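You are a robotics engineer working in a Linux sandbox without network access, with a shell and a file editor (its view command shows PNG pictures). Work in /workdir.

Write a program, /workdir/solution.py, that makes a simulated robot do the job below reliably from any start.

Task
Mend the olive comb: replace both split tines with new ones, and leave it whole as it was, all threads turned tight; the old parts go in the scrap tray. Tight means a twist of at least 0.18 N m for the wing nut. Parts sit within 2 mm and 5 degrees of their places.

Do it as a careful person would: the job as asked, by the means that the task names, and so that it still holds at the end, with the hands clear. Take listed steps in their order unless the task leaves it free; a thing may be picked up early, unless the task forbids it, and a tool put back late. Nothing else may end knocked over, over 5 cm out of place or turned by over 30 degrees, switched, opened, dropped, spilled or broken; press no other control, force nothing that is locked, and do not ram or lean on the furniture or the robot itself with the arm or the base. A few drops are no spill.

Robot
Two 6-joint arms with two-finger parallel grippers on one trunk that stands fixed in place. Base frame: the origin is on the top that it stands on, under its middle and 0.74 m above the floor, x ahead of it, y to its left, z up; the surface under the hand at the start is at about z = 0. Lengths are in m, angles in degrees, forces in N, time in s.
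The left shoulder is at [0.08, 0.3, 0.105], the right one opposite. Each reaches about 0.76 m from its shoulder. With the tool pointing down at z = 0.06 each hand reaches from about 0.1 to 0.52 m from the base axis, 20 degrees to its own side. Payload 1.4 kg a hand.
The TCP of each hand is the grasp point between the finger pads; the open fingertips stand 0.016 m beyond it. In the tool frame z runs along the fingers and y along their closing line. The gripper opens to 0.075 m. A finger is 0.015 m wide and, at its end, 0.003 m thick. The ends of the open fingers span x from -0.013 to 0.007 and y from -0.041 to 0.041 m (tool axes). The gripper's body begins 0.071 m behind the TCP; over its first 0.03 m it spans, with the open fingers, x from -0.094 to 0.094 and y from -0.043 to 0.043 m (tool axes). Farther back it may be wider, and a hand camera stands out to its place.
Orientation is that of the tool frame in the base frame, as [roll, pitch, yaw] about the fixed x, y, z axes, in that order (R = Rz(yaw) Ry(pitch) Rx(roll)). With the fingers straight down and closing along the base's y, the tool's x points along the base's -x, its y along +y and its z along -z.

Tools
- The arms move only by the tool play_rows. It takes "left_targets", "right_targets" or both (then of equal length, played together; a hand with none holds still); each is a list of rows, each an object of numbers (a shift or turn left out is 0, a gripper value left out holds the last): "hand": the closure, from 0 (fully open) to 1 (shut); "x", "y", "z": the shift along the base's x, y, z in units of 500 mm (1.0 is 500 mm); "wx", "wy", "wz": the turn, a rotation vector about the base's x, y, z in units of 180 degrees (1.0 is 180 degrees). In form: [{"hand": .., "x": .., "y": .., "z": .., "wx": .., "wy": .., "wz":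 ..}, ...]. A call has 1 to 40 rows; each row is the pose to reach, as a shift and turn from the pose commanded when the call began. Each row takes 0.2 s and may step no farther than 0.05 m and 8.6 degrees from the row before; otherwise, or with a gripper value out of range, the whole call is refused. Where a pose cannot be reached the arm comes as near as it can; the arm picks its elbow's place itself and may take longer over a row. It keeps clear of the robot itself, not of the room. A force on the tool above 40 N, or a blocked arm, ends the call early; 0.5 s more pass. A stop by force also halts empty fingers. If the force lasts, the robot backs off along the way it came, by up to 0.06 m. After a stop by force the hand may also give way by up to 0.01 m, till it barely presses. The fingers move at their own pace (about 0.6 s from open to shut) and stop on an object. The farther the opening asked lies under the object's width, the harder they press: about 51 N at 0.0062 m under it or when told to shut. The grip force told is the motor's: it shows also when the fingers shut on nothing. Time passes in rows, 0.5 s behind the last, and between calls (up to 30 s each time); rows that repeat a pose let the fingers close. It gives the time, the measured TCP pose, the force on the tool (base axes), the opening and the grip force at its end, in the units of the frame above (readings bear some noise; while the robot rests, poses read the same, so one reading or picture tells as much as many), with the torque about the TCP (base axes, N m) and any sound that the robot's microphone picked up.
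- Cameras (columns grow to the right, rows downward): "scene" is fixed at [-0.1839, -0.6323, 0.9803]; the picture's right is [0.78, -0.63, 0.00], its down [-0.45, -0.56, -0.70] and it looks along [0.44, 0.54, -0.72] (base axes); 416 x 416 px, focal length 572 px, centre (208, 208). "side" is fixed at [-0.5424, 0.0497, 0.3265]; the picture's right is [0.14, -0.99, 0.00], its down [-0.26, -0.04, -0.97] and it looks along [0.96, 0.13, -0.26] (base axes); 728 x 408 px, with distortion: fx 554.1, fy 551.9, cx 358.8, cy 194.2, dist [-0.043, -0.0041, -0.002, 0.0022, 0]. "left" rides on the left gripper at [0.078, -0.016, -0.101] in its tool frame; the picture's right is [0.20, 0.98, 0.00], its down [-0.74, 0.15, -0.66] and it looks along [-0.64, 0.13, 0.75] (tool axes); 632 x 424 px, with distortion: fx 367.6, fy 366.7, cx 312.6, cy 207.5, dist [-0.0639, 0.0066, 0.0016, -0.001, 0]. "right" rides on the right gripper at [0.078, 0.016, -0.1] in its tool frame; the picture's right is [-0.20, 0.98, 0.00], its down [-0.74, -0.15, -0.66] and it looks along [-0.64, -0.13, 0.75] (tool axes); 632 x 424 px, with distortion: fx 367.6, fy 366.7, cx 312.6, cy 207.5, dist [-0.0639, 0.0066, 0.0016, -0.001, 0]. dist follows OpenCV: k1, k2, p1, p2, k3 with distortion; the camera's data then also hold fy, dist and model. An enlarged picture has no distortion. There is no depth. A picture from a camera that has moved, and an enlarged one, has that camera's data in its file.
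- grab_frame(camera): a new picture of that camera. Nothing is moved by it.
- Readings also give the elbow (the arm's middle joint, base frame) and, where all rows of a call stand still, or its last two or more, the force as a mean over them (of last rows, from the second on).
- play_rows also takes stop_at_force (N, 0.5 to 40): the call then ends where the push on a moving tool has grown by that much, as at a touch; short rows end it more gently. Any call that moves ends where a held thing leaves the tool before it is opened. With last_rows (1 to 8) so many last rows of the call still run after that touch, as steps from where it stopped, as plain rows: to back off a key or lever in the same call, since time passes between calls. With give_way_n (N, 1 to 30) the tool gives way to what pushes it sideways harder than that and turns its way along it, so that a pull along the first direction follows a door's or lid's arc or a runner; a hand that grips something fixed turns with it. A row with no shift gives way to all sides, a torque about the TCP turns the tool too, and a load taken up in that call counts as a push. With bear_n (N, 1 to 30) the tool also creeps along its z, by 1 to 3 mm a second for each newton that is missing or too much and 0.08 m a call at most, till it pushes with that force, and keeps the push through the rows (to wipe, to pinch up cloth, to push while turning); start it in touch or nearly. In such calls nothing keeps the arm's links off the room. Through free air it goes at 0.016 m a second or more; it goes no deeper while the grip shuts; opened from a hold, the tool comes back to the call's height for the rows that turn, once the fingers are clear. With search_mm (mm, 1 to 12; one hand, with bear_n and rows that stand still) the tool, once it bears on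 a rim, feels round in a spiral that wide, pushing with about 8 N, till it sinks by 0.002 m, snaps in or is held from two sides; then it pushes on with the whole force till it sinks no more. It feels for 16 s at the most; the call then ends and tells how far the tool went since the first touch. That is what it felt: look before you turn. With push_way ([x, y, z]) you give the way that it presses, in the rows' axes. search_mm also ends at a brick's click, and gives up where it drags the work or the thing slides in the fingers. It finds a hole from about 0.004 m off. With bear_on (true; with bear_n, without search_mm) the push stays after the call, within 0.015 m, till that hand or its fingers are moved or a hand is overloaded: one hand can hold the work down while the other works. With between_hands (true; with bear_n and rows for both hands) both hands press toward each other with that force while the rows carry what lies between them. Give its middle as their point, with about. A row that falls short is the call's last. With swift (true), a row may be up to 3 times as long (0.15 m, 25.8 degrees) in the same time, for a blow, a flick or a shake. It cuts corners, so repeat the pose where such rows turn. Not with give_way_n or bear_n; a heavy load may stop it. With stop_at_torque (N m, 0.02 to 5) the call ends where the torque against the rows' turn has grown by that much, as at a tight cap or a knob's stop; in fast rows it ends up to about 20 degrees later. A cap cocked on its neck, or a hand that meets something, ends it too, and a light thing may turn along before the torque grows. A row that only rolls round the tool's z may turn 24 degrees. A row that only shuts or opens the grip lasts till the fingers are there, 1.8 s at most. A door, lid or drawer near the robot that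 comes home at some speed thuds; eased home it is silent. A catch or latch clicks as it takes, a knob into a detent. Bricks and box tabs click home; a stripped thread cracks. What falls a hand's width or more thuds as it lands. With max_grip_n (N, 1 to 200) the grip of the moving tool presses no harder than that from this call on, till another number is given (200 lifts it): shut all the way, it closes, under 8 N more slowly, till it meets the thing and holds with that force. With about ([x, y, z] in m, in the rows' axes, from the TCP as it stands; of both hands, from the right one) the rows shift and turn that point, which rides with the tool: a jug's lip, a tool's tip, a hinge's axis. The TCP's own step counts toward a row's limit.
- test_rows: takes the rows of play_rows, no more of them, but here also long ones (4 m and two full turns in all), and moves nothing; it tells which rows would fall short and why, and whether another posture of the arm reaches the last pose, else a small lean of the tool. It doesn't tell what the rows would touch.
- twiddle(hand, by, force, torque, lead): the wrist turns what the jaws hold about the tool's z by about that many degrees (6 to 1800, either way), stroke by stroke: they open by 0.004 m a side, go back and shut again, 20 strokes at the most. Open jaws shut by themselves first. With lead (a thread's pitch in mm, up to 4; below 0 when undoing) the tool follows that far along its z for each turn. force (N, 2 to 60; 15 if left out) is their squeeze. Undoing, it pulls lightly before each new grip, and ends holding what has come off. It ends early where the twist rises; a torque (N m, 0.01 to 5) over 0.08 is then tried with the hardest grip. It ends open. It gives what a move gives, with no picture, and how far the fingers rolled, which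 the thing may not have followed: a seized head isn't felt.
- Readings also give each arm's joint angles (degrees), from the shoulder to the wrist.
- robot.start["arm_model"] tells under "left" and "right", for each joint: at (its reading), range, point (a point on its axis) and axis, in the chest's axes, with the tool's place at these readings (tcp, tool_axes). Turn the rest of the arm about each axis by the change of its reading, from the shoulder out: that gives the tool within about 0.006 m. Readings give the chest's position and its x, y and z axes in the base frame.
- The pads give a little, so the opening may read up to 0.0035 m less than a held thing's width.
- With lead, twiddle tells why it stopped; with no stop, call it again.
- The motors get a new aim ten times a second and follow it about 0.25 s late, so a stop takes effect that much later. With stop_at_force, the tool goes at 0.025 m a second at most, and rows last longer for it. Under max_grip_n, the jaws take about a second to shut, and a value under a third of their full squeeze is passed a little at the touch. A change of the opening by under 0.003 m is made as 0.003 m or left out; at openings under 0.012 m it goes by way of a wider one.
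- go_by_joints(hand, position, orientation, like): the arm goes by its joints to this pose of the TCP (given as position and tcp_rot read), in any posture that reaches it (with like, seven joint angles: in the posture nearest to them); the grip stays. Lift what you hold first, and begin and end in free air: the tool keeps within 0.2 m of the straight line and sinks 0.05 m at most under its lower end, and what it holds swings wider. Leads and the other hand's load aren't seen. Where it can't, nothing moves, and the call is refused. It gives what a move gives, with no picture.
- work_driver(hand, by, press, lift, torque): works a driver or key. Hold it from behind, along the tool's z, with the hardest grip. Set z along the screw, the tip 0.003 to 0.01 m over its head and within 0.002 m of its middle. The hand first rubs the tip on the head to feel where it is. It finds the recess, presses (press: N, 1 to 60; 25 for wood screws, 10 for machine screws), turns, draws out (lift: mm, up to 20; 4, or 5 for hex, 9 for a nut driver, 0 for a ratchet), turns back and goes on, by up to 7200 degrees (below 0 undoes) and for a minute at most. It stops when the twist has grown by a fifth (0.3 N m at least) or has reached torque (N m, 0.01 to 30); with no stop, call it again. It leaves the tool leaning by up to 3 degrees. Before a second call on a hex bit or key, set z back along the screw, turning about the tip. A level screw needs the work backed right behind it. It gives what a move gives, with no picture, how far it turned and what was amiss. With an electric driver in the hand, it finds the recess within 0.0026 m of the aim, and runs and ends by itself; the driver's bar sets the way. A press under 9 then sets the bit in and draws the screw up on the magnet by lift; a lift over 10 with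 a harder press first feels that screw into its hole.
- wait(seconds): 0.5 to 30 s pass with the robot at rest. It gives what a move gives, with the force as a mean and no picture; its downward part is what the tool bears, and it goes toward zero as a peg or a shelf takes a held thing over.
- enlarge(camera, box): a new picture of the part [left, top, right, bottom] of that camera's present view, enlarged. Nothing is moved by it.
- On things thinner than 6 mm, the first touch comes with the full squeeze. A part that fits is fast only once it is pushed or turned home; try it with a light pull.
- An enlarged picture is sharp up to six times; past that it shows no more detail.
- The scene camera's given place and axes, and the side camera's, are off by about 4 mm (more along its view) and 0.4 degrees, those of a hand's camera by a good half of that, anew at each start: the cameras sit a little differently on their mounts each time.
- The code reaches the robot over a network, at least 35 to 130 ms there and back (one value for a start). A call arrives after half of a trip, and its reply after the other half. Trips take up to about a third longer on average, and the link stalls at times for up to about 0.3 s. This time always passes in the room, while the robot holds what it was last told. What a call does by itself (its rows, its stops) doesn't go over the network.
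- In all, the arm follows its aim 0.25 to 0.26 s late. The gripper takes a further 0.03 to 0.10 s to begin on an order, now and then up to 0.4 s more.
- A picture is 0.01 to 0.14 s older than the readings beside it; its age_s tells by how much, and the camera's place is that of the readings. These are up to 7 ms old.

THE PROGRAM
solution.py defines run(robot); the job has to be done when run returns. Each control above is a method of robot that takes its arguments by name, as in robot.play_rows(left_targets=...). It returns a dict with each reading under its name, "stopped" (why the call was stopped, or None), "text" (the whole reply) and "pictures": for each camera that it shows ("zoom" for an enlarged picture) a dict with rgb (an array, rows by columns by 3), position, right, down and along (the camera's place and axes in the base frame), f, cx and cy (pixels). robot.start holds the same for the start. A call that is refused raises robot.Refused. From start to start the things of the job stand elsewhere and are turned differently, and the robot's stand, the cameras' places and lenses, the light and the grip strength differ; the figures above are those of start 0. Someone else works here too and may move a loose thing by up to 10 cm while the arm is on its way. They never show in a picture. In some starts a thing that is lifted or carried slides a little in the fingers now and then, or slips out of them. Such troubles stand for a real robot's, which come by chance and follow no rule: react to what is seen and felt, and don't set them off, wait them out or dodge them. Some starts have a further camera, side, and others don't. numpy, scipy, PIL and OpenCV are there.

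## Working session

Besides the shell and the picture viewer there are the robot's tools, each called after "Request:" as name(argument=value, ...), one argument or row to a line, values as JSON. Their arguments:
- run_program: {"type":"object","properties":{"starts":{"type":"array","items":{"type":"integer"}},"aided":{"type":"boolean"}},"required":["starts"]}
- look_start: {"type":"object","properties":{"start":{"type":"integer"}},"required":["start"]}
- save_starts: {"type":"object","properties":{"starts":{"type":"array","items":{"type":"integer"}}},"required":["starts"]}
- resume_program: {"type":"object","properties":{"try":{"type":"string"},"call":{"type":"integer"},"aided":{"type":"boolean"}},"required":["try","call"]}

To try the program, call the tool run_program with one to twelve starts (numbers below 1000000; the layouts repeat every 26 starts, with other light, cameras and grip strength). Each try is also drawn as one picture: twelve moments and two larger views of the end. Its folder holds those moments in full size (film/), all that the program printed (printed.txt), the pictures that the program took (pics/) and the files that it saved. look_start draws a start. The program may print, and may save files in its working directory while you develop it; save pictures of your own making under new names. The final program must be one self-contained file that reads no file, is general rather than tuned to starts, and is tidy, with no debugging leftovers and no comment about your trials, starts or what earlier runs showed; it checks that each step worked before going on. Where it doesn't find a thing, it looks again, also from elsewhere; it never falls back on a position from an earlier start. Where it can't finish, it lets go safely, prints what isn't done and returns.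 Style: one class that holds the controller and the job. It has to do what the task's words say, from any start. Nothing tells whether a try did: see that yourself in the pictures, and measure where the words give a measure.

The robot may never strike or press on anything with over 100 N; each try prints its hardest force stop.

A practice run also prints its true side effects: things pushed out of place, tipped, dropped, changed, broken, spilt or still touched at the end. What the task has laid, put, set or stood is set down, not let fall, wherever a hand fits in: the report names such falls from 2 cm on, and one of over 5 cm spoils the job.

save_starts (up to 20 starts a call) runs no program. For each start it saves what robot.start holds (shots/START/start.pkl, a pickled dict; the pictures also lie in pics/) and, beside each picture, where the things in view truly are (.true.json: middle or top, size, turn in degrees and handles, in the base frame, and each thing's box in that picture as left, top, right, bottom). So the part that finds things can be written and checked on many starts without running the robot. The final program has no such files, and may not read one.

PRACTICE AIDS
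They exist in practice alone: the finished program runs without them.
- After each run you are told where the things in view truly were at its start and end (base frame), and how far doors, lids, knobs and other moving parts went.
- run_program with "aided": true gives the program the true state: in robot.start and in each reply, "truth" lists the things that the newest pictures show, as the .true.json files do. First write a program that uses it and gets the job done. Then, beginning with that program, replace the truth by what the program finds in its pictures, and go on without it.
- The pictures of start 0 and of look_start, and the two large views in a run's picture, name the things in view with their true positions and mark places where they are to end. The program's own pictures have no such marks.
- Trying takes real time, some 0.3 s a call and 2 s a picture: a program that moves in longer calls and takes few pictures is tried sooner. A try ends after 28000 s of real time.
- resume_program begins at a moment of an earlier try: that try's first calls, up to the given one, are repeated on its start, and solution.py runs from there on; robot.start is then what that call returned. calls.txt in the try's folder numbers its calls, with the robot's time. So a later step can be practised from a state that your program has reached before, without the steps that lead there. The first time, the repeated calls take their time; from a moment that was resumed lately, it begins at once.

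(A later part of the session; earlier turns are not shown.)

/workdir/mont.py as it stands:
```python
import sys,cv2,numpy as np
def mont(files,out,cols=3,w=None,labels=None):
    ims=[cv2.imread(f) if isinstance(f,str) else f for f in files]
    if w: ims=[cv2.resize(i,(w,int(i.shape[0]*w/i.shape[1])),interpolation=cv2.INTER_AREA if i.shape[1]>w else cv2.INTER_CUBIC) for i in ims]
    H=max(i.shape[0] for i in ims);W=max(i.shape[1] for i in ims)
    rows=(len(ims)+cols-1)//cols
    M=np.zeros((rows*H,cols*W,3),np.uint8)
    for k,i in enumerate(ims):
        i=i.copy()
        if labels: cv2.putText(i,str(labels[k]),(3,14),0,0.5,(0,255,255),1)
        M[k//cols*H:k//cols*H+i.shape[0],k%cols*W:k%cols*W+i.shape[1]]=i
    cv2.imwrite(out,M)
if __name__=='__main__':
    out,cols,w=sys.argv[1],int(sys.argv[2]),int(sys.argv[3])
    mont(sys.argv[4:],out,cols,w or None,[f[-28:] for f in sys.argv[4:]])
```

```bash
cd /workdir && cat src/e_sight.py
```

```text
    # ---- seeing

    def look(self, camera, middle=None, radius=0):
        """A view from a camera, enlarged on the ball of this radius round middle if one is given."""
        lens = self.lenses[camera]
        size = np.array(lens["rgb"].shape[1::-1])
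        centre = half = size / 2
        if middle is not None:
            pose = self.pose(camera) @ self.arms[camera].mount if camera in SIDES else camera_pose(lens)
            seen = apply(inv(pose), middle)
            scale = lens["f"] / max(seen[2], 30)
            half = half * np.clip(radius * scale / half[1], 1 / 6, 1)
            centre = np.clip(seen[:2] * scale + [lens["cx"], lens["cy"]], half, size - half)
        box = np.rint(np.r_[centre - half, centre + half]).astype(int).tolist()
        picture = self.robot.enlarge(camera=camera, box=box)["pictures"]["zoom"]
        view = make_view(picture, camera_pose(picture), self.whites.get(camera))
        view.camera, view.cover, self.whites[camera] = camera, [], view.white
        if camera in SIDES:
            arm = self.arms[camera]
            view.pose = self.pose(camera) @ arm.mount
            view.cover = [(hand_cover(self.opening(camera)), inv(arm.mount))]
        hide(view, np.vstack([POLE] + [self.arm_spheres(hand) for hand in SIDES if hand != camera]))
        self.keep(view)  # DEV
        return view

    def look_at(self, camera, name, pose=None):
        points = np.vstack([self.corners(part) for part in self.family(name)])
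        if pose is not None:
            points = apply(pose @ inv(self.pose(name)), points)
        middle = (points.min(0) + points.max(0)) / 2
        return self.look(camera, middle, 1.1 * norm(points - middle, axis=1).max() + 12)

    def match(self, view, name, prior, cov, coarse=False):
        """Fit a thing with all that it carries to a view; the pose found is in the base frame."""
        to_camera, family, origin = inv(view.pose), self.family(name), inv(self.pose(name))
        model = [(self.shape(part).solids, origin @ self.pose(part)) for part in family]
        around = self.known() + self.children(view.camera)
        others = [(self.shape(other).solids, to_camera @ self.pose(other)) for other in around
                  if other not in family and other != "tray"]
        sight, prior = (view, model, others + view.cover), to_camera @ prior
        start = search(sight, prior, cov, self.rng) if coarse else None
        found = fit([sight], prior, cov, start, (20, 10, 5, 3))
        self.note("match", view.camera, name, "q %.2f n %d" % (found.quality, found.count), to_vector(inv(prior) @ found.pose).round(1), coarse)  # DEV
        found.seen, found.pose = found.pose, view.pose @ found.pose
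        found.good = found.quality > 0.48 and found.count >= 25
        return found

    def match_standing(self, view, name, prior, shift, turn, coarse=False):
        """Fit a thing that rests on the table, within about shift and turn of the prior."""
        cov = spread((shift, shift, 0.5), (0.3, 0.3, turn), inv(self.things[name].rest))
        if view.camera in SIDES:
            errors = (1.5, 0.6) if self.arms[view.camera].calibrated else (6, 2.5)
            cov = cov + spread(*errors, inv(prior) @ self.pose(view.camera))
        return self.match(view, name, prior, cov, coarse)

    def spot(self, view, name):
        """Search a whole view for a thing that rests on the table."""
        thing, matches = self.things[name], []
        before, thing.place = thing.place, thing.rest
        points = np.vstack([moved(self.pose(part), self.shape(part).probes)
                            for part in self.family(name)])
        thing.place = None

        def allowed(places):
            x, y, yaw = places.T
            good = (x > -80) & (np.hypot(x, y) < 1000)
            if name == "leaflet":
                return good & (y * np.cos(yaw * RAD) > (x + 100) * np.sin(yaw * RAD))
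            return good & (self.gaps(np.c_[x, y, 0 * x + 10][:, None], np.zeros(1)) > 0)

        least = points[:, 4].clip(0).sum() * (0.5 if name in ("leaflet", "tray") else 0.2)
        for merit, place in locate(view, points, allowed, self.rng, 3):
            self.note("spot", view.camera, name, "%.2f" % (merit / points[:, 4].clip(0).sum()), place.round())  # DEV
            if merit > least:
                least = max(least, 0.75 * merit)
                thing.place = planar(*place) @ thing.rest
                close = view if view.camera in SIDES else self.look_at(view.camera, name)
                matches.append(self.match_standing(close, name, thing.place, 6, 4))
        thing.place = before
        return [found for found in matches if found.good]

    def find(self, *names):
        """Find things anywhere on the table, swinging the arms aside and about as need be."""
        missing = list(names)
        for swing in (None, 50, 15, -25, 80, -55):
            for hand in SIDES if swing is not None else ():
                self.park(hand, swing)
            for camera in sorted(self.lenses, key=lambda camera: camera in SIDES):
                view = self.look(camera)
                for name in list(missing):
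                    matches = self.spot(view, name)
                    if matches:
                        self.things[name].place = best_of(matches).pose
                        self.things[name].place = self.level(name)
                        missing.remove(name)
                if not missing:
                    return
        raise RuntimeError(f"cannot find the {' or the '.join(missing)}")

    def see(self, hand, name):
        """Correct a resting thing's place by the hand's camera; gives the view if it is in it."""
        prior = self.level(name)
        view = self.look_at(hand, name)
        found = self.match_standing(view, name, prior, 4, 3)
        if found.count < 25:
            return None
        if found.quality < 0.64:
            found = best_of([found, self.match_standing(view, name, prior, 15, 12, True)])
        if found.quality < 0.58:
            found = best_of([found] + self.spot(self.look(hand), name))
        if not found.good:
            self.lose(name)
        self.things[name].place = found.pose
        return view

    def lose(self, name):
        self.lost[name] = self.pose(name)
        raise RuntimeError(f"the {name} is not where it was")

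    def see_held(self, hand):
        """Measure how the part in the hand sits in the fingers; tells whether it could be made out."""
        name, = self.children(hand)
        view, pose = self.look_at(hand, name), self.pose(name)
        nip, is_nut = inv(self.things[name].place) @ NIP, self.things[name].kind == "nut"
        cov = spread((1.5, 0.5, 1.5), (1.5, 2, 6 if is_nut else 1), nip)
        found = self.match(view, name, pose, cov)
        if found.quality < 0.62:
            turns = (-24, -12, 12, 24) if is_nut else ()
            slipped = cov + spread((5, 0, 5), (0, 10, 0), nip)
            found = best_of([found, self.match(view, name, pose, slipped, True)]
                            + [self.match(view, name, pose @ spin("z", turn), cov) for turn in turns])
        if found.good:
            self.attach(name, hand, found.pose)
        return found.good

    def nut_on_stud(self, view, name):
        """Measure the direction of a nut's wings and its height; tells whether it is there."""
        pose, cov = self.pose(name), spread((0.3, 0.3, 1), (0.3, 0.3, 10))
        found = self.match(view, name, pose, cov)
        if found.quality < 0.6:
            found = best_of([self.match(view, name, pose @ spin("z", yaw), cov)
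                             for yaw in range(0, 180, 20)])
        if found.good:
            old, new = self.things[name].place, inv(self.pose("comb")) @ found.pose
            height = np.clip(0.7 * old[2, 3] + 0.3 * new[2, 3], NUT_SEAT - 1, STUD_TOP)
            self.things[name].place = move(old[0, 3], 0, height) @ spin("z", yaw_of(new))
            self.note("height %.2f seen %.2f" % (old[2, 3], new[2, 3]))  # DEV
        return found.good

    def sits(self, hand, name):
        """Whether a part is seen in its place on the comb or the block."""
        self.see(hand, self.root(name))
        pose = self.pose(name)
        found = self.match(self.look_at(hand, name), name, pose, spread((0.5, 0.5, 3), (1.5, 1.5, 0.5)))
        return found.good and is_near(pose, found.pose, 2.5, 5)

    def seek(self, hand, name):
        """Find a part that has gone astray: where it was to sit, near where it was last, or anywhere."""
        thing, (x, y) = self.things[name], self.lost[name][:2, 3]
        for parent, place in thing.seats.items():
            if parent not in (None, "tray") and norm((self.pose(parent) @ place)[:2, 3] - (x, y)) < 40:
                thing.parent, thing.place = parent, place
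                view = self.inspect(hand, parent)
                if thing.kind == "nut" and self.nut_on_stud(view, name) or self.sits(hand, name):
                    return
        thing.parent, thing.place, postures = None, None, []
        for size in (50, 90, 90, 140):
            area = np.c_[border(size, size)[::3] + (x, y), np.zeros(10)]
            self.travel(hand, self.viewpoint(hand, area, WIDEST, postures), WIDEST)
            postures.append(self.joints(hand))
            matches = self.spot(self.look(hand), name)
            if matches:
                thing.place = best_of(matches).pose
                break
        else:
            self.find(name)
        self.inspect(hand, name)

    def weigh_tines(self, view):
        """Add to each tine in the comb how orange its visible points look."""
        parts = [(self.shape(part).solids, inv(view.pose) @ self.pose(part))
                 for part in self.family("comb")] + view.cover
        orange = colour_maps(view, 1.5)[ORANGE]
        for name in self.children("comb"):
            if self.things[name].kind == "tine":
                seen = apply(inv(view.pose) @ self.pose(name), beads((0, 0, 35), (0, 0, 80), 0, 12)[:, :3])
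                pixels = project(view, seen)
                reach, _, _ = cast(parts, rays_of(view, pixels))
                shown = ((np.abs(reach - norm(seen, axis=1)) < 12) & (pixels > 0).all(1)
                         & (pixels < view.size - 1).all(1))
                self.orange.setdefault(name, []).extend(sample_at(orange, pixels[None])[0][shown])

    def viewpoint(self, hand, points, opening, avoid=()):
        """A free tool pose from which the hand's camera sees points, unlike the postures to avoid."""
        mount, lens = self.arms[hand].mount, self.lenses[hand]
        best = max(220, 0.7 * norm(np.ptp(points, axis=0)))
        heading, slope, away, roll, above, aside = self.rng.uniform(
            [0, 20, best - 30, -45, 0, -22], [360, 75, best + 320, 45, 22, 22], (25000, 6)).T
        poses = (move(*points.mean(0)) @ spin("z", heading) @ spin("x", -90 - slope) @ move(z=-away)
                 @ spin("z", roll) @ spin("x", -above) @ spin("y", aside) @ inv(mount))
        joints = joints_for(hand, poses)
        good = (joint_room(joints) > 2) & (poses[:, 2, 3] > 120)
        poses, joints = poses[good], joints[good]
        seen = apply(inv(poses @ mount), points).reshape(-1, 3)
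        covered = cast([(hand_cover(opening), inv(mount))], seen / norm(seen, axis=1)[:, None])[1] > 0
        outside = (np.abs(seen[:, :2]) * lens["f"] > seen[:, 2:] * [290, 185]).any(1)
        costs = (25 * (covered | outside).reshape(-1, len(points)).mean(1)
                 + joint_distance(joints, self.joints(hand)) / 100 + np.abs(away[good] - best) / 35)
        if len(avoid):
            unlike = norm((joints[:, None] - avoid) * [1, 1, 1, 1, 1.5, 0.6], axis=2).min(1)
            costs = costs - np.minimum(unlike, 70) / 8
        index, _ = self.choose(hand, poses, costs, 0, WIDEST, need=22)
        if index is None:
            raise RuntimeError(f"the {hand} camera cannot be brought to look")
        return poses[index]

    def landmarks(self, name):
        """A few points spread over a thing and what it carries."""
        points = np.vstack([self.corners(part) for part in self.family(name)])
        chosen = [points[0]]
        while len(chosen) < 12:
            chosen.append(points[norm(points[:, None] - chosen, axis=2).min(1).argmax()])
        return np.array(chosen)

    def inspect(self, hand, name):
        """Go and look at a resting thing."""
        self.travel(hand, self.viewpoint(hand, self.landmarks(name), self.opening(hand)))
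        return self.see(hand, name) or self.lose(name)

    def calibrate(self, hand):
        """Find how the camera sits on the hand, and the joints' offsets, from views of the comb."""
        arm, fingers, views = self.arms[hand], [], []
        given = inv(arm.given_mount), spread((2.3, 2.3, 4.5), 0.25, arm.given_mount)
        for opening in (75, 45, 20, 60, 30) * 3:
            postures = [view.joints for view in views]
            self.travel(hand, self.viewpoint(hand, self.landmarks("comb"), opening, postures), opening)
            if len(fingers) < 4:
                close = self.look(hand, apply(self.pose(hand), [-5, 0, 5]), 42)
                fingers.append((close, [(finger_solids(self.opening(hand)), EYE)], ()))
                seat = fit(fingers, *given, reaches=(40, 25, 15, 8, 5, 3))
                self.note("fingers q %.2f" % seat.quality, to_vector(seat.pose @ arm.given_mount).round(2))  # DEV
                arm.mount = inv(seat.pose)
            view = self.look(hand)
            found = self.match_standing(view, "comb", self.level("comb"), 6, 3, True)
            if not views or found.quality < 0.62:
                found = best_of([found] + self.spot(view, "comb"))
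            if not found.good:
                self.find("comb")
                continue
            found = self.match(view, "comb", found.pose, spread(10, 5))
            found.joints, self.things["comb"].place = self.joints(hand) - arm.offsets, found.pose
            self.weigh_tines(view)
            views.append(found)
            while not self.solve_offsets(hand, views, seat) and len(views) > 1:
                del views[0]
            if len(views) == 5:
                arm.calibrated = True
                return
        raise RuntimeError(f"cannot calibrate the {hand} arm")

    def solve_offsets(self, hand, views, seat):
        """Fit the offsets and the camera's seat to the views; tells whether they agree."""
        arm, anchor = self.arms[hand], flatten(self.pose("comb"))
        joints, seen = (np.array([getattr(view, key) for view in views]) for key in ("joints", "seen"))
        play = [spread(0.7, 0.25, inv(view.seen) @ seat.pose) for view in views]
        weights = inv(np.linalg.cholesky([view.cov + cov for view, cov in zip(views, play)]))

        def unpack(x):
            return x[:6], inv(seat.pose @ from_vector(x[6:12])), anchor @ planar(*x[12:])

        def misses(x):
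            offsets, mount, comb = unpack(x)
            errors = to_vector(inv(tool_pose(hand, joints + offsets) @ mount @ seen) @ comb)
            return np.r_[(weights @ errors[..., None]).ravel(), x[:6] / [0.5, 1.5, 1.5, 2, 2, 2],
                         np.linalg.solve(np.linalg.cholesky(seat.cov), x[6:12]), x[12:] / 100]

        solved = least_squares(misses, np.zeros(15), loss="soft_l1", f_scale=2)
        self.note("offsets", len(views), solved.x[:6].round(2), "cost %.1f" % solved.cost, np.abs(solved.fun).max().round(1))  # DEV
        arm.offsets, arm.mount, self.things["comb"].place = unpack(solved.x)
        return np.abs(solved.fun).max() < 7
```

```bash
cd /workdir && cat src/c_vision.py; cat lg.sh; cat nu.py
```

```text
# ------------------------------------------------------------------------------------ vision
# A "part" is a list of solids with its pose; a model is a list of parts in the model's frame.


def camera_pose(picture):
    pose = move(*np.array(picture["position"]) * 1000)
    left, _, right = np.linalg.svd(np.c_[picture["right"], picture["down"], picture["along"]])
    pose[:3, :3] = left @ right
    return pose


def make_view(picture, pose, white=None):
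    """An undistorted picture with its colour features; pose is that of its camera."""
    rgb, focal = picture["rgb"], picture["f"]
    centre = np.array([picture["cx"], picture["cy"]]) - 0.5
    if "dist" in picture:
        lens, plain = (np.array([(focal, 0, centre[0]), (0, fy, centre[1]), (0, 0, 1)])
                       for fy in (picture["fy"], focal))
        rgb = cv2.undistort(rgb, lens, np.array(picture["dist"], float), None, plain)
    image = rgb.astype(np.float32)
    smooth = cv2.GaussianBlur(image, (0, 0), 0.7)
    logs = np.log(smooth + 12)
    features = np.dstack([logs[..., 0] - logs[..., 1], logs[..., 2] - logs[..., 1],
                          np.log(smooth.mean(2) + 25)])
    sample = features[::4, ::4].reshape(-1, 3)
    sample = sample[(sample[:, 2] > 4.3) & (np.abs(sample[:, :2] - [0.1, -0.1]).max(1) < 0.3)]
    if white is None or len(sample) > features[::4, ::4, 0].size / 3:
        white = np.median(sample[:, :2], 0) if len(sample) else np.zeros(2, np.float32)
    features[..., :2] -= white
    return Record(image=image, features=features, white=white, focal=focal, centre=centre,
                  pose=pose, size=np.array(rgb.shape[1::-1]), maps={},
                  shown=np.ones(rgb.shape[:2], np.uint8))


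def hide(view, spheres):
    """Mark the pixels that these spheres cover as telling nothing."""
    seen = apply(inv(view.pose), spheres[:, :3])
    for point, radius in zip(seen, spheres[:, 3]):
        if point[2] > radius + 20:
            size = max(radius, 5) * view.focal * norm(point) / point[2] ** 2
            cv2.circle(view.shown, project(view, point).astype(int).tolist(), int(size) + 1, 0, -1)


def project(view, points):
    """Pixels of points given in the camera's frame."""
    return points[..., :2] / np.maximum(points[..., 2:], 1) * view.focal + view.centre


def rays_of(view, pixels):
    rays = np.concatenate([(pixels - view.centre) / view.focal, np.ones((len(pixels), 1))], 1)
    return rays / norm(rays, axis=1, keepdims=True)


def sample_at(image, pixels):
    pixels = pixels.astype(np.float32)
    return cv2.remap(image, pixels[..., 0], pixels[..., 1], cv2.INTER_LINEAR,
                     borderMode=cv2.BORDER_REPLICATE)


def cast(parts, rays):
    """Range, material and normal of what each ray from the camera meets first."""
    reach, normal = np.full(len(rays), np.inf), np.zeros((len(rays), 3))
    material = np.zeros(len(rays), int)
    for solids, pose in parts:
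        eye, local = inv(pose)[:3, 3], rays @ pose[:3, :3]
        for solid in solids:
            to_middle = solid.middle - eye
            near = np.flatnonzero((local @ to_middle) ** 2
                                  > to_middle @ to_middle - solid.radius ** 2)
            if len(near):
                slope = local[near] @ solid.normals.T + 1e-12
                crossing = (solid.levels - solid.normals @ eye) / slope
                entries = np.where(slope < 0, crossing, -np.inf)
                entry, leave = entries.max(1), np.where(slope > 0, crossing, np.inf).min(1)
                hit = (entry > 0) & (entry < leave) & (entry < reach[near])
                reach[near[hit]], material[near[hit]] = entry[hit], solid.material
                normal[near[hit]] = solid.normals[entries[hit].argmax(1)] @ pose[:3, :3].T
    return reach, material, normal


def outline(view, model, pose, others=(), gap=5, side=2.0, margin=4):
    """Points on the model's visible edges, with the materials on either side of each."""
    points, tangents, owners = [], [], []
    for solids, place in model:
        eye = inv(pose @ place)[:3, 3]
        for solid in solids:
            facing, (f, g) = solid.normals @ eye > solid.levels, solid.faces
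            sharp = (solid.normals[f] * solid.normals[g]).sum(1) < 0.75
            shown = (facing[f] != facing[g]) | (facing[f] & sharp)
            starts, spans = solid.starts[shown], (solid.ends - solid.starts)[shown]
            scale = view.focal / max(norm(solid.middle - eye), 50)
            ends = np.r_[0, np.cumsum(norm(spans, axis=1))]
            marks = np.arange(gap / 2, ends[-1] * scale, gap) / scale
            edge = np.searchsorted(ends, marks) - 1
            units = spans[edge] / norm(spans[edge], axis=1, keepdims=True)
            points.append(apply(place, starts[edge] + (marks - ends[edge])[:, None] * units))
            tangents.append(units @ place[:3, :3].T)
            owners.append(np.full(len(edge), solid.material))
    points, tangents, owners = np.vstack(points), np.vstack(tangents), np.concatenate(owners)
    seen = apply(pose, points)
    pixels = project(view, seen)
    run = project(view, seen + 0.1 * tangents @ pose[:3, :3].T) - pixels
    length = norm(run, axis=1)
    keep = ((seen[:, 2] > 20) & (pixels > margin).all(1) & (pixels < view.size - margin).all(1)
            & (length * seen[:, 2] > 0.03 * view.focal))
    points, seen, pixels, owners = points[keep], seen[keep], pixels[keep], owners[keep]
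    normals = run[keep, ::-1] * [1, -1] / length[keep, None]
    parts = [(solids, pose @ place) for solids, place in model] + list(others)
    probes = np.vstack([pixels - side * normals, pixels + side * normals, pixels])
    reach, material, facing = (np.split(v, 3) for v in cast(parts, rays_of(view, probes)))
    before, after = material[:2]
    keep = ((reach[2] > norm(seen, axis=1) - 1) & (before != HIDDEN) & (after != HIDDEN)
            & ((before != after) | ((facing[0] * facing[1]).sum(1) < 0.6))
            & ((before == owners) | (after == owners)))
    keep &= view.shown[tuple(np.clip(pixels, 0, view.size - 1).astype(int).T[::-1])] > 0
    if (owners == FINGER).all():
        keep &= before != after
    return Record(points=points[keep], pixels=pixels[keep], normals=normals[keep],
                  before=before[keep], after=after[keep])


def edge_slopes(view, pose, edges):
    """How far each edge point moves across its edge for a small motion of the model."""
    seen = apply(pose, edges.points)
    inward = -(edges.normals * seen[:, :2]).sum(1) / seen[:, 2]
    slopes = np.c_[edges.normals, inward] * view.focal / seen[:, 2:] @ pose[:3, :3]
    return np.c_[slopes, np.cross(edges.points, slopes) * RAD]


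def edge_candidates(view, edges, reach):
    """Offsets and merits of the four best steps in the picture across each edge point."""
    step = max(0.5, reach / 16)
    offsets, width = np.arange(-reach, reach + 1e-6, step), max(1.0, step * 1.2)
    across = edges.normals[:, None]

    def strip(image, where):
        pixels = edges.pixels[:, None] + where[..., None] * across
        return sum(sample_at(image, pixels + k * across[..., ::-1] * [1, -1])
                   for k in (-1.2, 0, 1.2)) / 3

    change, wide = (strip(view.features, offsets + w) - strip(view.features, offsets - w)
                    for w in (width, width + 1.2))
    wanted = TINTS[edges.after] - TINTS[edges.before]
    size = norm(wanted, axis=1)
    tinted = ((size > 0.2) & (edges.before != HOLE) & (edges.after != HOLE))[:, None]
    agreement = (wide[..., :2] * wanted[:, None]).sum(2) / np.maximum(size, 0.2)[:, None] ** 2
    brighter = np.isin(edges.before, (HOLE, FINGER)) * 1.0 - np.isin(edges.after, (HOLE, FINGER))
    gate = np.where(tinted, np.clip(3 * agreement, 0.03, 1),
                    np.where(brighter[:, None] * change[..., 2] < 0, 0.05, 0.5))
    strength = norm(change * [0.7, 0.7, 1], axis=2)
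    peak = np.zeros_like(strength, bool)
    peak[:, 1:-1] = (strength[:, 1:-1] > strength[:, :-2]) & (strength[:, 1:-1] >= strength[:, 2:])
    merit = peak * gate * strength ** 2 / (strength ** 2 + 0.0064) * np.minimum(0.6 + strength, 1)
    best = np.argsort(-merit, 1)[:, :4]
    # An edge lies where the plain picture is half-way between its two sides.
    around = np.linspace(-2, 2, 9) * width
    profile = strip(view.image, (offsets[best][..., None] + around).reshape(len(best), -1))
    rise = np.diff(profile.reshape(len(best), 4, 9, 3), axis=2)
    weight = np.maximum((rise * rise[:, :, 2:6].sum(2, keepdims=True)).sum(3), 0) ** 2 + 1e-9
    centred = (weight * (around[1:] + around[:-1]) / 2).sum(2) / weight.sum(2)
    return offsets[best] + centred, np.take_along_axis(merit, best, 1)


def fit(sights, prior, cov, start=None, reaches=(14, 7, 3)):
    """Pull a model onto the edges in pictures; sights are (view, model, others).

    Poses are in the camera's frame. Gives the pose, its covariance and the share of edges met.
    """
    pose, stiffness = prior if start is None else start, inv(cov)
    for reach in reaches:
        found = []
        for view, model, others in sights:
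            edges = outline(view, model, pose, others, side=np.clip(reach / 4, 1.5, 3))
            if len(edges.points) >= 12:
                found.append((*edge_candidates(view, edges, reach), edge_slopes(view, pose, edges)))
                view.edges = edges  # DEV
        if not found:
            return Record(pose=pose, cov=cov, quality=0.0, count=0)
        offsets, merits, slopes = (np.vstack(column) for column in zip(*found))
        motion, moved = np.zeros(6), to_vector(inv(prior) @ pose)
        for blur in (*np.geomspace(reach * 0.6, max(0.6, reach * 0.12), 10), 0.9):
            misses = offsets - (slopes @ motion)[:, None]
            pulls = merits * np.exp(-0.5 * (misses / blur) ** 2)
            miss = (pulls * misses).sum(1) / (pulls.sum(1) + 1e-9)
            trust = pulls.sum(1) / (pulls.sum(1) + 0.15)
            weighted = slopes.T * trust / (3 * blur) ** 2
            normal = weighted @ slopes + stiffness
            motion += np.linalg.solve(normal, weighted @ miss - stiffness @ (motion + moved))
        pose = pose @ from_vector(motion)
    if len(sights) == 1:  # DEV
        view.marks = getattr(view, "marks", []) + [(edges.pixels + edges.normals * (slopes @ motion)[:, None], trust)]  # DEV
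    return Record(pose=pose, cov=inv(normal), quality=trust.mean(), count=len(trust))


def best_of(matches):
    """Of rival matches, the one that the picture bears out most."""
    return max(matches, key=lambda found: (found.good, (found.quality - 0.4) * found.count ** 0.4))


def colour_maps(view, blur):
    """For each material, how much every pixel looks like it."""
    if blur not in view.maps:
        tint, light = view.features[..., :2], view.features[..., 2]
        size = norm(tint, axis=2) + 1e-6
        maps = np.zeros((len(TINTS),) + light.shape, np.float32)
        for material, width, least, most in ((WOOD, 0.3, 0.4, 2.3), (GREEN, 0.65, 0.15, 9),
                                             (ORANGE, 0.22, 0.4, 9), (BRASS, 0.4, 0.3, 9),
                                             (BROWN, 0.35, 0.4, 2.3)):
            full = norm(TINTS[material])
            angle = np.arccos(np.clip(tint @ TINTS[material] / full / size, -1, 1))
            maps[material] = (np.exp(-0.5 * (angle / width) ** 2)
                              * np.clip((size / full - least) / 0.25, 0, 1)
                              * np.clip((most - size / full) / 0.6, 0, 1))
        maps[WHITE] = (np.clip((light - np.percentile(light, 35) - 0.2) / 0.2, 0, 1)
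                       * np.clip((0.3 - size) / 0.15, 0, 1))
        steps = np.hypot(cv2.Sobel(light, -1, 1, 0), cv2.Sobel(light, -1, 0, 1))
        maps[STEEL] = np.clip(steps / 0.5 - 0.2, 0, 1) * np.clip((0.4 - size) / 0.15, 0, 1)
        view.maps[blur] = np.array([cv2.GaussianBlur(m, (0, 0), blur) for m in maps])
    return view.maps[blur]


def search(sight, prior, cov, rng):
    """A coarse pose near the prior, by trying many against the picture's colours."""
    view, model, others = sight
    motion, scatter, stiffness = np.zeros(6), cov, inv(cov)
    for blur, count in ((6, 3000), (4, 900), (2, 900), (2, 500)):
        pose = prior @ from_vector(motion)
        edges = outline(view, model, pose, others, gap=9, margin=-60 if blur == 6 else 0)
        keep = np.flatnonzero(edges.before != edges.after)
        if len(keep) < 8:
            break
        keep = keep[::len(keep) // 150 + 1]
        maps = colour_maps(view, blur)
        tries = np.vstack([motion, rng.multivariate_normal(motion, scatter, count)])
        pixels = project(view, apply(prior @ from_vector(tries), edges.points[keep]))
        score = -0.01 * len(keep) ** 0.5 * (tries @ stiffness * tries).sum(1)
        for sign in (-1, 1):
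            at = np.rint(pixels + sign * 5 * edges.normals[keep]).astype(int)
            inside = ((at >= 0) & (at < view.size)).all(2)
            x, y = np.moveaxis(np.clip(at, 0, view.size - 1), -1, 0)
            contrast = maps[edges.after[keep], y, x] - maps[edges.before[keep], y, x]
            score += sign * (inside * contrast).sum(1)
        best = tries[np.argsort(-score)[:12]]
        motion, scatter = best[0], np.cov(best.T) * 0.25 + scatter * 0.06
    return prior @ from_vector(motion)


def locate(view, points, allowed, rng, count=5):
    """The places on the table, as (x, y, yaw), where probes best match a picture, and the scores."""
    maps = colour_maps(view, 1.5 if view.pose[2, 3] > 600 else 3)
    materials, weights, to_camera = points[:, 3].astype(int), points[:, 4], inv(view.pose)

    def scores(places):
        seen = apply(to_camera @ planar(*places.T), points[:, :3])
        at = np.rint(project(view, seen)).astype(int)
        x, y = np.moveaxis(np.clip(at, 0, view.size - 1), -1, 0)
        known = ((at >= 0) & (at < view.size)).all(2) & (seen[..., 2] > 40) & (view.shown[y, x] > 0)
        return np.where(known, maps[materials, y, x], 0.25) @ weights

    # Each try lays one probe, turned at random, on a pixel of its colour.
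    tries = []
    for material in np.unique(materials):
        odds = ((maps[material] * view.shown).astype(float) ** 2).ravel() + 1e-9
        y, x = np.unravel_index(rng.choice(len(odds), 6000, p=odds / odds.sum()), view.shown.shape)
        rays = rays_of(view, np.c_[x, y]) @ view.pose[:3, :3].T
        probe = rng.choice(points[(materials == material) & (weights > 0), :3], len(x))
        reach = (probe[:, 2] - view.pose[2, 3]) / np.minimum(rays[:, 2], -1e-3)
        yaw = rng.uniform(-180, 180, len(x))
        origin = (view.pose[:3, 3] + reach[:, None] * rays
                  - (spin("z", yaw)[:, :3, :3] @ probe[..., None])[..., 0])
        tries.append(np.c_[origin[:, :2], yaw])
    tries = np.vstack(tries)
    tries = tries[allowed(tries)]
    size = norm(points[:, :2], axis=1).max()
    scale = np.array([1, 1, 1.5 / size / RAD]) * (4 + size / 15)
    found, first = [], np.concatenate([scores(part) for part in np.array_split(tries, 60)])
    while len(tries) and len(found) < 3 * count:
        place = tries[first.argmax()]
        apart = norm(np.c_[tries[:, :2] - place[:2], wrap(tries[:, 2] - place[2])] / scale, axis=1)
        tries, first = tries[apart > 3], first[apart > 3]
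        for width in (1, 0.7, 0.4, 0.2):
            near = np.vstack([place, place + rng.normal(0, width, (50, 3)) * scale])
            merit = scores(near)
            place = near[merit.argmax()]
        found.append((merit.max(), place))
    best = []
    for merit, place in sorted(found, key=lambda item: -item[0]):
        if all(norm(np.r_[place[:2] - other[:2], wrap(place[2] - other[2])] / scale) > 1.5
               for _, other in best):
            best.append((merit, place))
    return best[:count]
# lg.sh RUN [extra regex]
cd /workdir/runs; for d in $1*; do echo "--- $d"; grep -E "=====|TROUBLE|TEXT|Error|slide comb|relay${2:+|$2}" $d/log.txt | cut -c1-${3:-140}; done
import pickle,json,time,sys
exec(''.join(open('/workdir/src/%s.py'%f).read() for f in('a_geom','b_shapes','c_vision','d_robot','e_sight','f_job')))
from mont import mont
np.set_printoptions(precision=2,suppress=True,linewidth=200)
def paint(view,scale=1):
    im=cv2.resize(np.clip(view.image[...,::-1],0,255).astype(np.uint8),None,fx=scale,fy=scale)
    for P,w in getattr(view,'marks',[]):
        for p,t in zip(((P+.5)*scale-.5)*16,w): cv2.circle(im,(int(p[0]),int(p[1])),14,(255,255,0) if t>.4 else (255,0,255),-1,cv2.LINE_AA,4)
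    return im
def wire(im,view,solids,T,col=(0,0,255),scale=1):
    for s in solids:
        for a,b in zip(s.starts,s.ends): cv2.line(im,*[tuple((project(view,apply(inv(view.pose)@T,p))*scale).astype(int).tolist()) for p in(a,b)],col,1,cv2.LINE_AA)
def truth(s):
    t=json.load(open(f'/workdir/shots/{s}/pics/000_scene.true.json'))['things']; o={}
    P=lambda x:planar(x['centre'][0]*1000,x['centre'][1]*1000,x['yaw'])
    for x in t:
        if 'centre' in x:
            k={'keeper bar':'comb','scrap tray':'tray','leaflet':'leaflet'}.get(x['name'])
            if k: o[k]=P(x)
    o['block']=flatten(np.mean([P(x) for x in t if x['name']=='tine' and abs(x['centre'][2]-.054)<.002],0)); return o
def offline(s):
    m=CombMender(Record(start=pickle.load(open(f'/workdir/shots/{s}/start.pkl','rb')))); m.note=lambda *a:None
    for k,T in truth(s).items(): m.things[k].place=T
    return m
import glob
def replay(run,n):
    """the model and view as they were at a look"""
    d,=glob.glob(f'/workdir/runs/{run}'); k=pickle.load(open(f'{d}/k/{n:04d}.pkl','rb')); s=int(d.split('start')[-1])
    m=CombMender(Record(start=pickle.load(open(f'/workdir/shots/{s%26}/start.pkl','rb')))); m.note=lambda *a:None; m.keep=lambda v:None
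    for a,b in k['things'].items(): m.things[a].__dict__.update(b.__dict__)
    m.arms,m.state=k['arms'],k['state']; cam=k['camera']; m.truth=k['truth']
    pic=dict(k['pic'],rgb=cv2.imdecode(k['pic']['rgb'],1)); m.robot.enlarge=lambda **a:{'pictures':{'zoom':pic}}; m.whites[cam]=k['white']
    return m,m.look(cam)
```

```bash
cd /workdir && cat src/b_shapes.py
```

```text
# ------------------------------------------------------------------------------------ shapes

TABLE, WOOD, GREEN, ORANGE, WHITE, BRASS, STEEL, HOLE, BROWN, FINGER, HIDDEN = range(11)
# Each material's log(red / green) and log(blue / green), less those of the table.
TINTS = np.array([(0, 0), (0.17, -0.36), (-0.75, -0.35), (0.62, -1.2), (-0.05, -0.02),
                  (0.15, -0.85), (-0.1, 0.12), (0, 0), (0.32, -0.2), (-0.03, 0.08), (0, 0)])

TINE_PLACES = (-60, -36, -12, 12, 36, 60)  # along the comb, from the middle of its head
STUD_PLACES = (-105, 105)
SPARE_PLACES = (-25, 25)
TINE_SEAT, BAR_SEAT, NUT_SEAT, STUD_TOP = 12, 30, 41.7, 51  # heights over the table
THREAD_END = 49.5  # the height at which a nut leaves its thread
SPARE_SEAT, TRAY_FLOOR = 8, 4
PEG, TINE_LENGTH, PITCH = 14, 92, 1.25
LYING = move(z=6.3) @ spin("y", 94.5) @ move(z=-46)  # a tine on the table
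FAR = 30  # gaps wider than this are not told apart


def loft(lower, upper, material):
    """The convex solid between two like polygons, as face planes and edges."""
    lower, upper = np.asarray(lower, float), np.asarray(upper, float)
    n = len(lower)
    i, j = np.arange(n), (np.arange(n) + 1) % n
    corners = np.vstack([lower, upper])
    middle = corners.mean(0)
    caps = [np.cross(end[n // 3] - end[0], end[-(n // 3)] - end[0]) for end in (lower, upper)]
    normals = np.vstack([np.cross(upper[j] - lower, upper - lower[j]), *caps])
    on_face = np.vstack([(lower + upper + lower[j] + upper[j]) / 4, lower[0], upper[0]])
    normals *= (np.sign(((on_face - middle) * normals).sum(1)) / norm(normals, axis=1))[:, None]
    return Record(normals=normals, levels=(normals * on_face).sum(1), material=material,
                  starts=np.vstack([corners, lower]), ends=np.vstack([lower[j], upper[j], upper]),
                  faces=(np.r_[i, i, i], np.r_[i * 0 + n, i * 0 + n + 1, (i - 1) % n]),
                  middle=middle, radius=norm(corners - middle, axis=1).max())


def rectangle(x0, x1, y0, y1, z):
    return np.array([(x0, y0, z), (x1, y0, z), (x1, y1, z), (x0, y1, z)], float)


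def cuboid(half_x, half_y, z0, z1, material):
    return loft(*(rectangle(-half_x, half_x, -half_y, half_y, z) for z in (z0, z1)), material)


def lathe(profile, material, pose=EYE):
    """Solids of revolution about a pose's z, from pairs of radius and height."""
    angles = np.arange(32) * np.pi / 16
    rings = [apply(pose, np.c_[1.003 * r * np.cos(angles), 1.003 * r * np.sin(angles),
                               np.full(32, z)]) for r, z in profile]
    return [loft(rings[k], rings[k + 1], material) for k in range(len(rings) - 1)
            if profile[k + 1][1] > profile[k][1]]


def holes(radius, top, places):
    return [lathe([(radius, top - 1), (radius, top + 0.02)], HOLE, move(x))[0] for x in places]


def finger_solids(opening):
    solids = []
    for side in (-1, 1):
        cuts = [rectangle(back, front, side * (opening / 2 + inner), side * (opening / 2 + outer), z)
                for z, back, front, inner, outer in FINGER_SECTIONS]
        solids += [loft(a, b, FINGER) for a, b in zip(cuts, cuts[1:])]
    return solids


def hand_cover(opening):
    """Solids a little larger than what a hand's camera sees of its own gripper."""
    solids = [loft(*(rectangle(-100, 14, -65, 65, z) for z in (-100, -60)), HIDDEN)]
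    for side in (-1, 1):
        inner, pad = side * (opening / 2 - 1), side * opening / 2
        solids.append(loft(rectangle(-8, 8, inner, pad + 4.5 * side, 17),
                           rectangle(-85, 9, inner, pad + 26 * side, -62), HIDDEN))
    return solids


def border(half_x, half_y):
    along = np.linspace(-0.9, 0.9, 7)
    sides = [np.c_[along * half_x, np.full(7, half_y)], np.c_[np.full(7, half_x), along * half_y]]
    return np.vstack(sides + [-side for side in sides])


def probes(inside, outside, material, weight, pose):
    """Rows of a point, a material and how much it counts for or against a thing to see it there."""
    return np.vstack([np.c_[apply(pose, np.c_[points, np.zeros(len(points))]),
                            np.full((len(points), 2), (material, share * weight / len(points)))]
                      for points, share in ((inside, 1), (outside, -1))])


def patch(half_x, half_y, around, material, weight, pose):
    inside = np.stack(grid(np.linspace(-0.9, 0.9, 7), np.linspace(-0.8, 0.8, 4)), -1)
    return probes(inside * [half_x, half_y], border(half_x + around, half_y + around),
                  material, weight, pose)


def box_spheres(boxes):
    """Spheres that fill rounded boxes."""
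    spheres = []
    for box in boxes:
        axes = [np.linspace(mid - half, mid + half, int(np.ceil(half / 5)) + 1)
                for mid, half in zip(box[:3], box[3:6])]
        spheres.append(np.stack(grid(*axes, [box[6]]), -1))
    return np.vstack(spheres)


def make_shapes():
    """For each kind of thing: solids to see it by, boxes to keep clear of, probes to find it by.

    A box is a row of its middle, its half sizes and a radius that swells and rounds it.
    """
    along = move(z=13.3) @ spin("y", 90)
    body = [cuboid(122, 24, 0, 26, WOOD), *holes(4.3, 26, TINE_PLACES),
            *lathe([(12.3, 122), (12.3, 135)], BRASS, along),
            *lathe([(10.5, 135), (10.5, 147), (12, 175), (12, 230), (8, 238)], WOOD, along)]
    for x in STUD_PLACES:
        body += lathe([(4, 26), (4, 50), (3.3, STUD_TOP)], STEEL, move(x))
    bar = [cuboid(119.9, 16.9, 0.1, 11.7, GREEN), *holes(6.8, 11.7, TINE_PLACES),
           *holes(4.6, 11.7, STUD_PLACES)]
    tine = [(3, 0), (4, 2), (4, PEG), (8.5, PEG), (8.5, 18), (6, 18), (6, 46.6), (2.83, 89.4),
            (1.55, TINE_LENGTH)]
    tine_boxes = [(0, 0, 27, 0, 0, 21, 6), (0, 0, 16, 6.5, 6.5, 0, 2), (0, 0, 56, 0, 0, 10, 5.2),
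                  (0, 0, 73, 0, 0, 8, 4), (0, 0, 85, 0, 0, 4, 3)]
    wing = np.array([(6, 0), (19.5, 13.2), (19.7, 17), (19, 21.2), (12.7, 21.9), (6, 9.9)])
    nut = lathe([(8.7, 0), (7.5, 12.1)], BRASS) + holes(4.25, 12.1, [0])
    nut += [loft(*(np.c_[side * wing[:, 0], np.full(6, y), wing[:, 1]] for y in (-2.4, 2.4)), BRASS)
            for side in (-1, 1)]
    rim = [(0, side * 78, 14, 64, 1, 13, 1) for side in (-1, 1)]
    rim += [(side * 63, 0, 14, 1, 79, 13, 1) for side in (-1, 1)]
    board = loft(rectangle(-210, 210, -97, -94, 1), rectangle(-210, 210, 52, 55, 264), WHITE)
    steps = [(0, -86 + 0.567 * z, z, 200, 0, 0, 12) for z in range(8, 265, 12)]
    upright = move(z=52) @ spin("y", 90)
    table = {
        "body": (body, [(0, 0, 13, 122, 24, 13, 0), (174, 0, 13, 52, 0, 0, 12.5)]
                 + [(x, 0, 36, 0, 0, 11, 4) for x in STUD_PLACES],
                 np.vstack([patch(122, 24, 16, WOOD, 0.6, move(z=18)),
                            patch(50, 8, 16, WOOD, 1, move(187, 0, 15))])),
        "bar": (bar, [(0, 0, 6, 120, 17, 6, 0)], patch(120, 17, 12, GREEN, 2, move(z=11))),
        "tine": (lathe(tine, ORANGE), tine_boxes, patch(34, 2, 11, ORANGE, 0.4, upright)),
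        "split": (lathe(tine, WHITE), tine_boxes, patch(34, 2, 11, WHITE, 0.2, upright)),
        "nut": (nut, [(0, 0, 6, 3, 3, 0.5, 5.5), (0, 0, 15, 17.5, 0, 4.5, 2.4)],
                patch(15, 3, 13, BRASS, 0.2, move(z=12))),
        "block": ([cuboid(50, 22, 0, 22, BROWN), *holes(4.3, 22, SPARE_PLACES)],
                  [(0, 0, 11, 50, 22, 11, 0)], patch(50, 22, 16, BROWN, 0.6, move(z=18))),
        "tray": ([cuboid(64.5, 79.5, 27, 28, STEEL)], rim + [(0, 0, 2, 64, 79, 2, 0)],
                 probes(border(63, 78), np.vstack([border(30, 45), border(92, 107)]),
                        STEEL, 1, move(z=27))),
        "leaflet": ([board], steps + [(0, 30, 50, 210, 67, 50, 0), (0, 78, 130, 210, 19, 130, 0)],
                    patch(210, 151, 18, WHITE, 1, move(0, -22, 132) @ spin("x", 60.5))),
    }
    return {kind: Record(solids=solids, boxes=np.array(boxes, float), probes=points,
                         spheres=None if kind == "leaflet" else box_spheres(boxes))
            for kind, (solids, boxes, points) in table.items()}


SHAPES = make_shapes()
POLE = np.vstack([beads((0, 0, 5), (0, 0, 45), 64, 2), beads((0, 0, 90), (-380, 0, 900), 42, 22)])
FIXTURES = np.array([(0, 0, 20, 0, 0, 25, 60), (-20, 0, 140, 20, 0, 60, 32),
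                     (-120, 0, 380, 70, 0, 180, 32),
                     (60, 300, 0, 40, 104, 4, 0), (60, -300, 0, 40, 104, 4, 0)], float)
LOAD_SPACE = np.array([(0, 0, 55, 125, 20, 55, 0)])  # holds all that the comb or the block carries
OWN_BOXES = [np.array([(8, 0, -50, 8, 0, 50, 46)]), np.array([(0, 0, 132, 0, 0, 132, 36)])]


def near_boxes(spheres, boxes):
    """Which spheres come within FAR of the space that the boxes span."""
    extent = boxes[:, 3:6] + boxes[:, 6:]
    low, high = (boxes[:, :3] - extent).min(0), (boxes[:, :3] + extent).max(0)
    near = np.ones(len(spheres), bool)
    for axis in range(3):
        near &= (np.abs(spheres[:, axis] - (low + high)[axis] / 2) - spheres[:, 3]
                 < (high - low)[axis] / 2 + FAR)
    return near


def moved(pose, spheres):
    """Spheres taken through a pose; columns after the third are kept."""
    return np.c_[apply(pose, spheres[:, :3]), spheres[:, 3:]]


def lower_gaps(least, spheres, boxes):
    """Lower each set's least gap to that from the boxes; a sphere's fifth column names its set."""
    spheres = spheres[near_boxes(spheres, boxes)]
    beyond = [np.abs(spheres[:, axis, None] - boxes[:, axis]) - boxes[:, 3 + axis] for axis in range(3)]
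    outside = np.sqrt(sum(np.maximum(part, 0) ** 2 for part in beyond))
    gaps = outside + np.minimum(np.maximum.reduce(beyond), 0) - boxes[:, 6]
    np.minimum.at(least, spheres[:, 4].astype(int), gaps.min(1) - spheres[:, 3])


def numbered(points, radii):
    """Sets of spheres as rows of middle, radius and the number of the set."""
    count, each = points.shape[:2]
    return np.c_[points.reshape(-1, 3), np.tile(radii, count), np.repeat(np.arange(count), each)]
```

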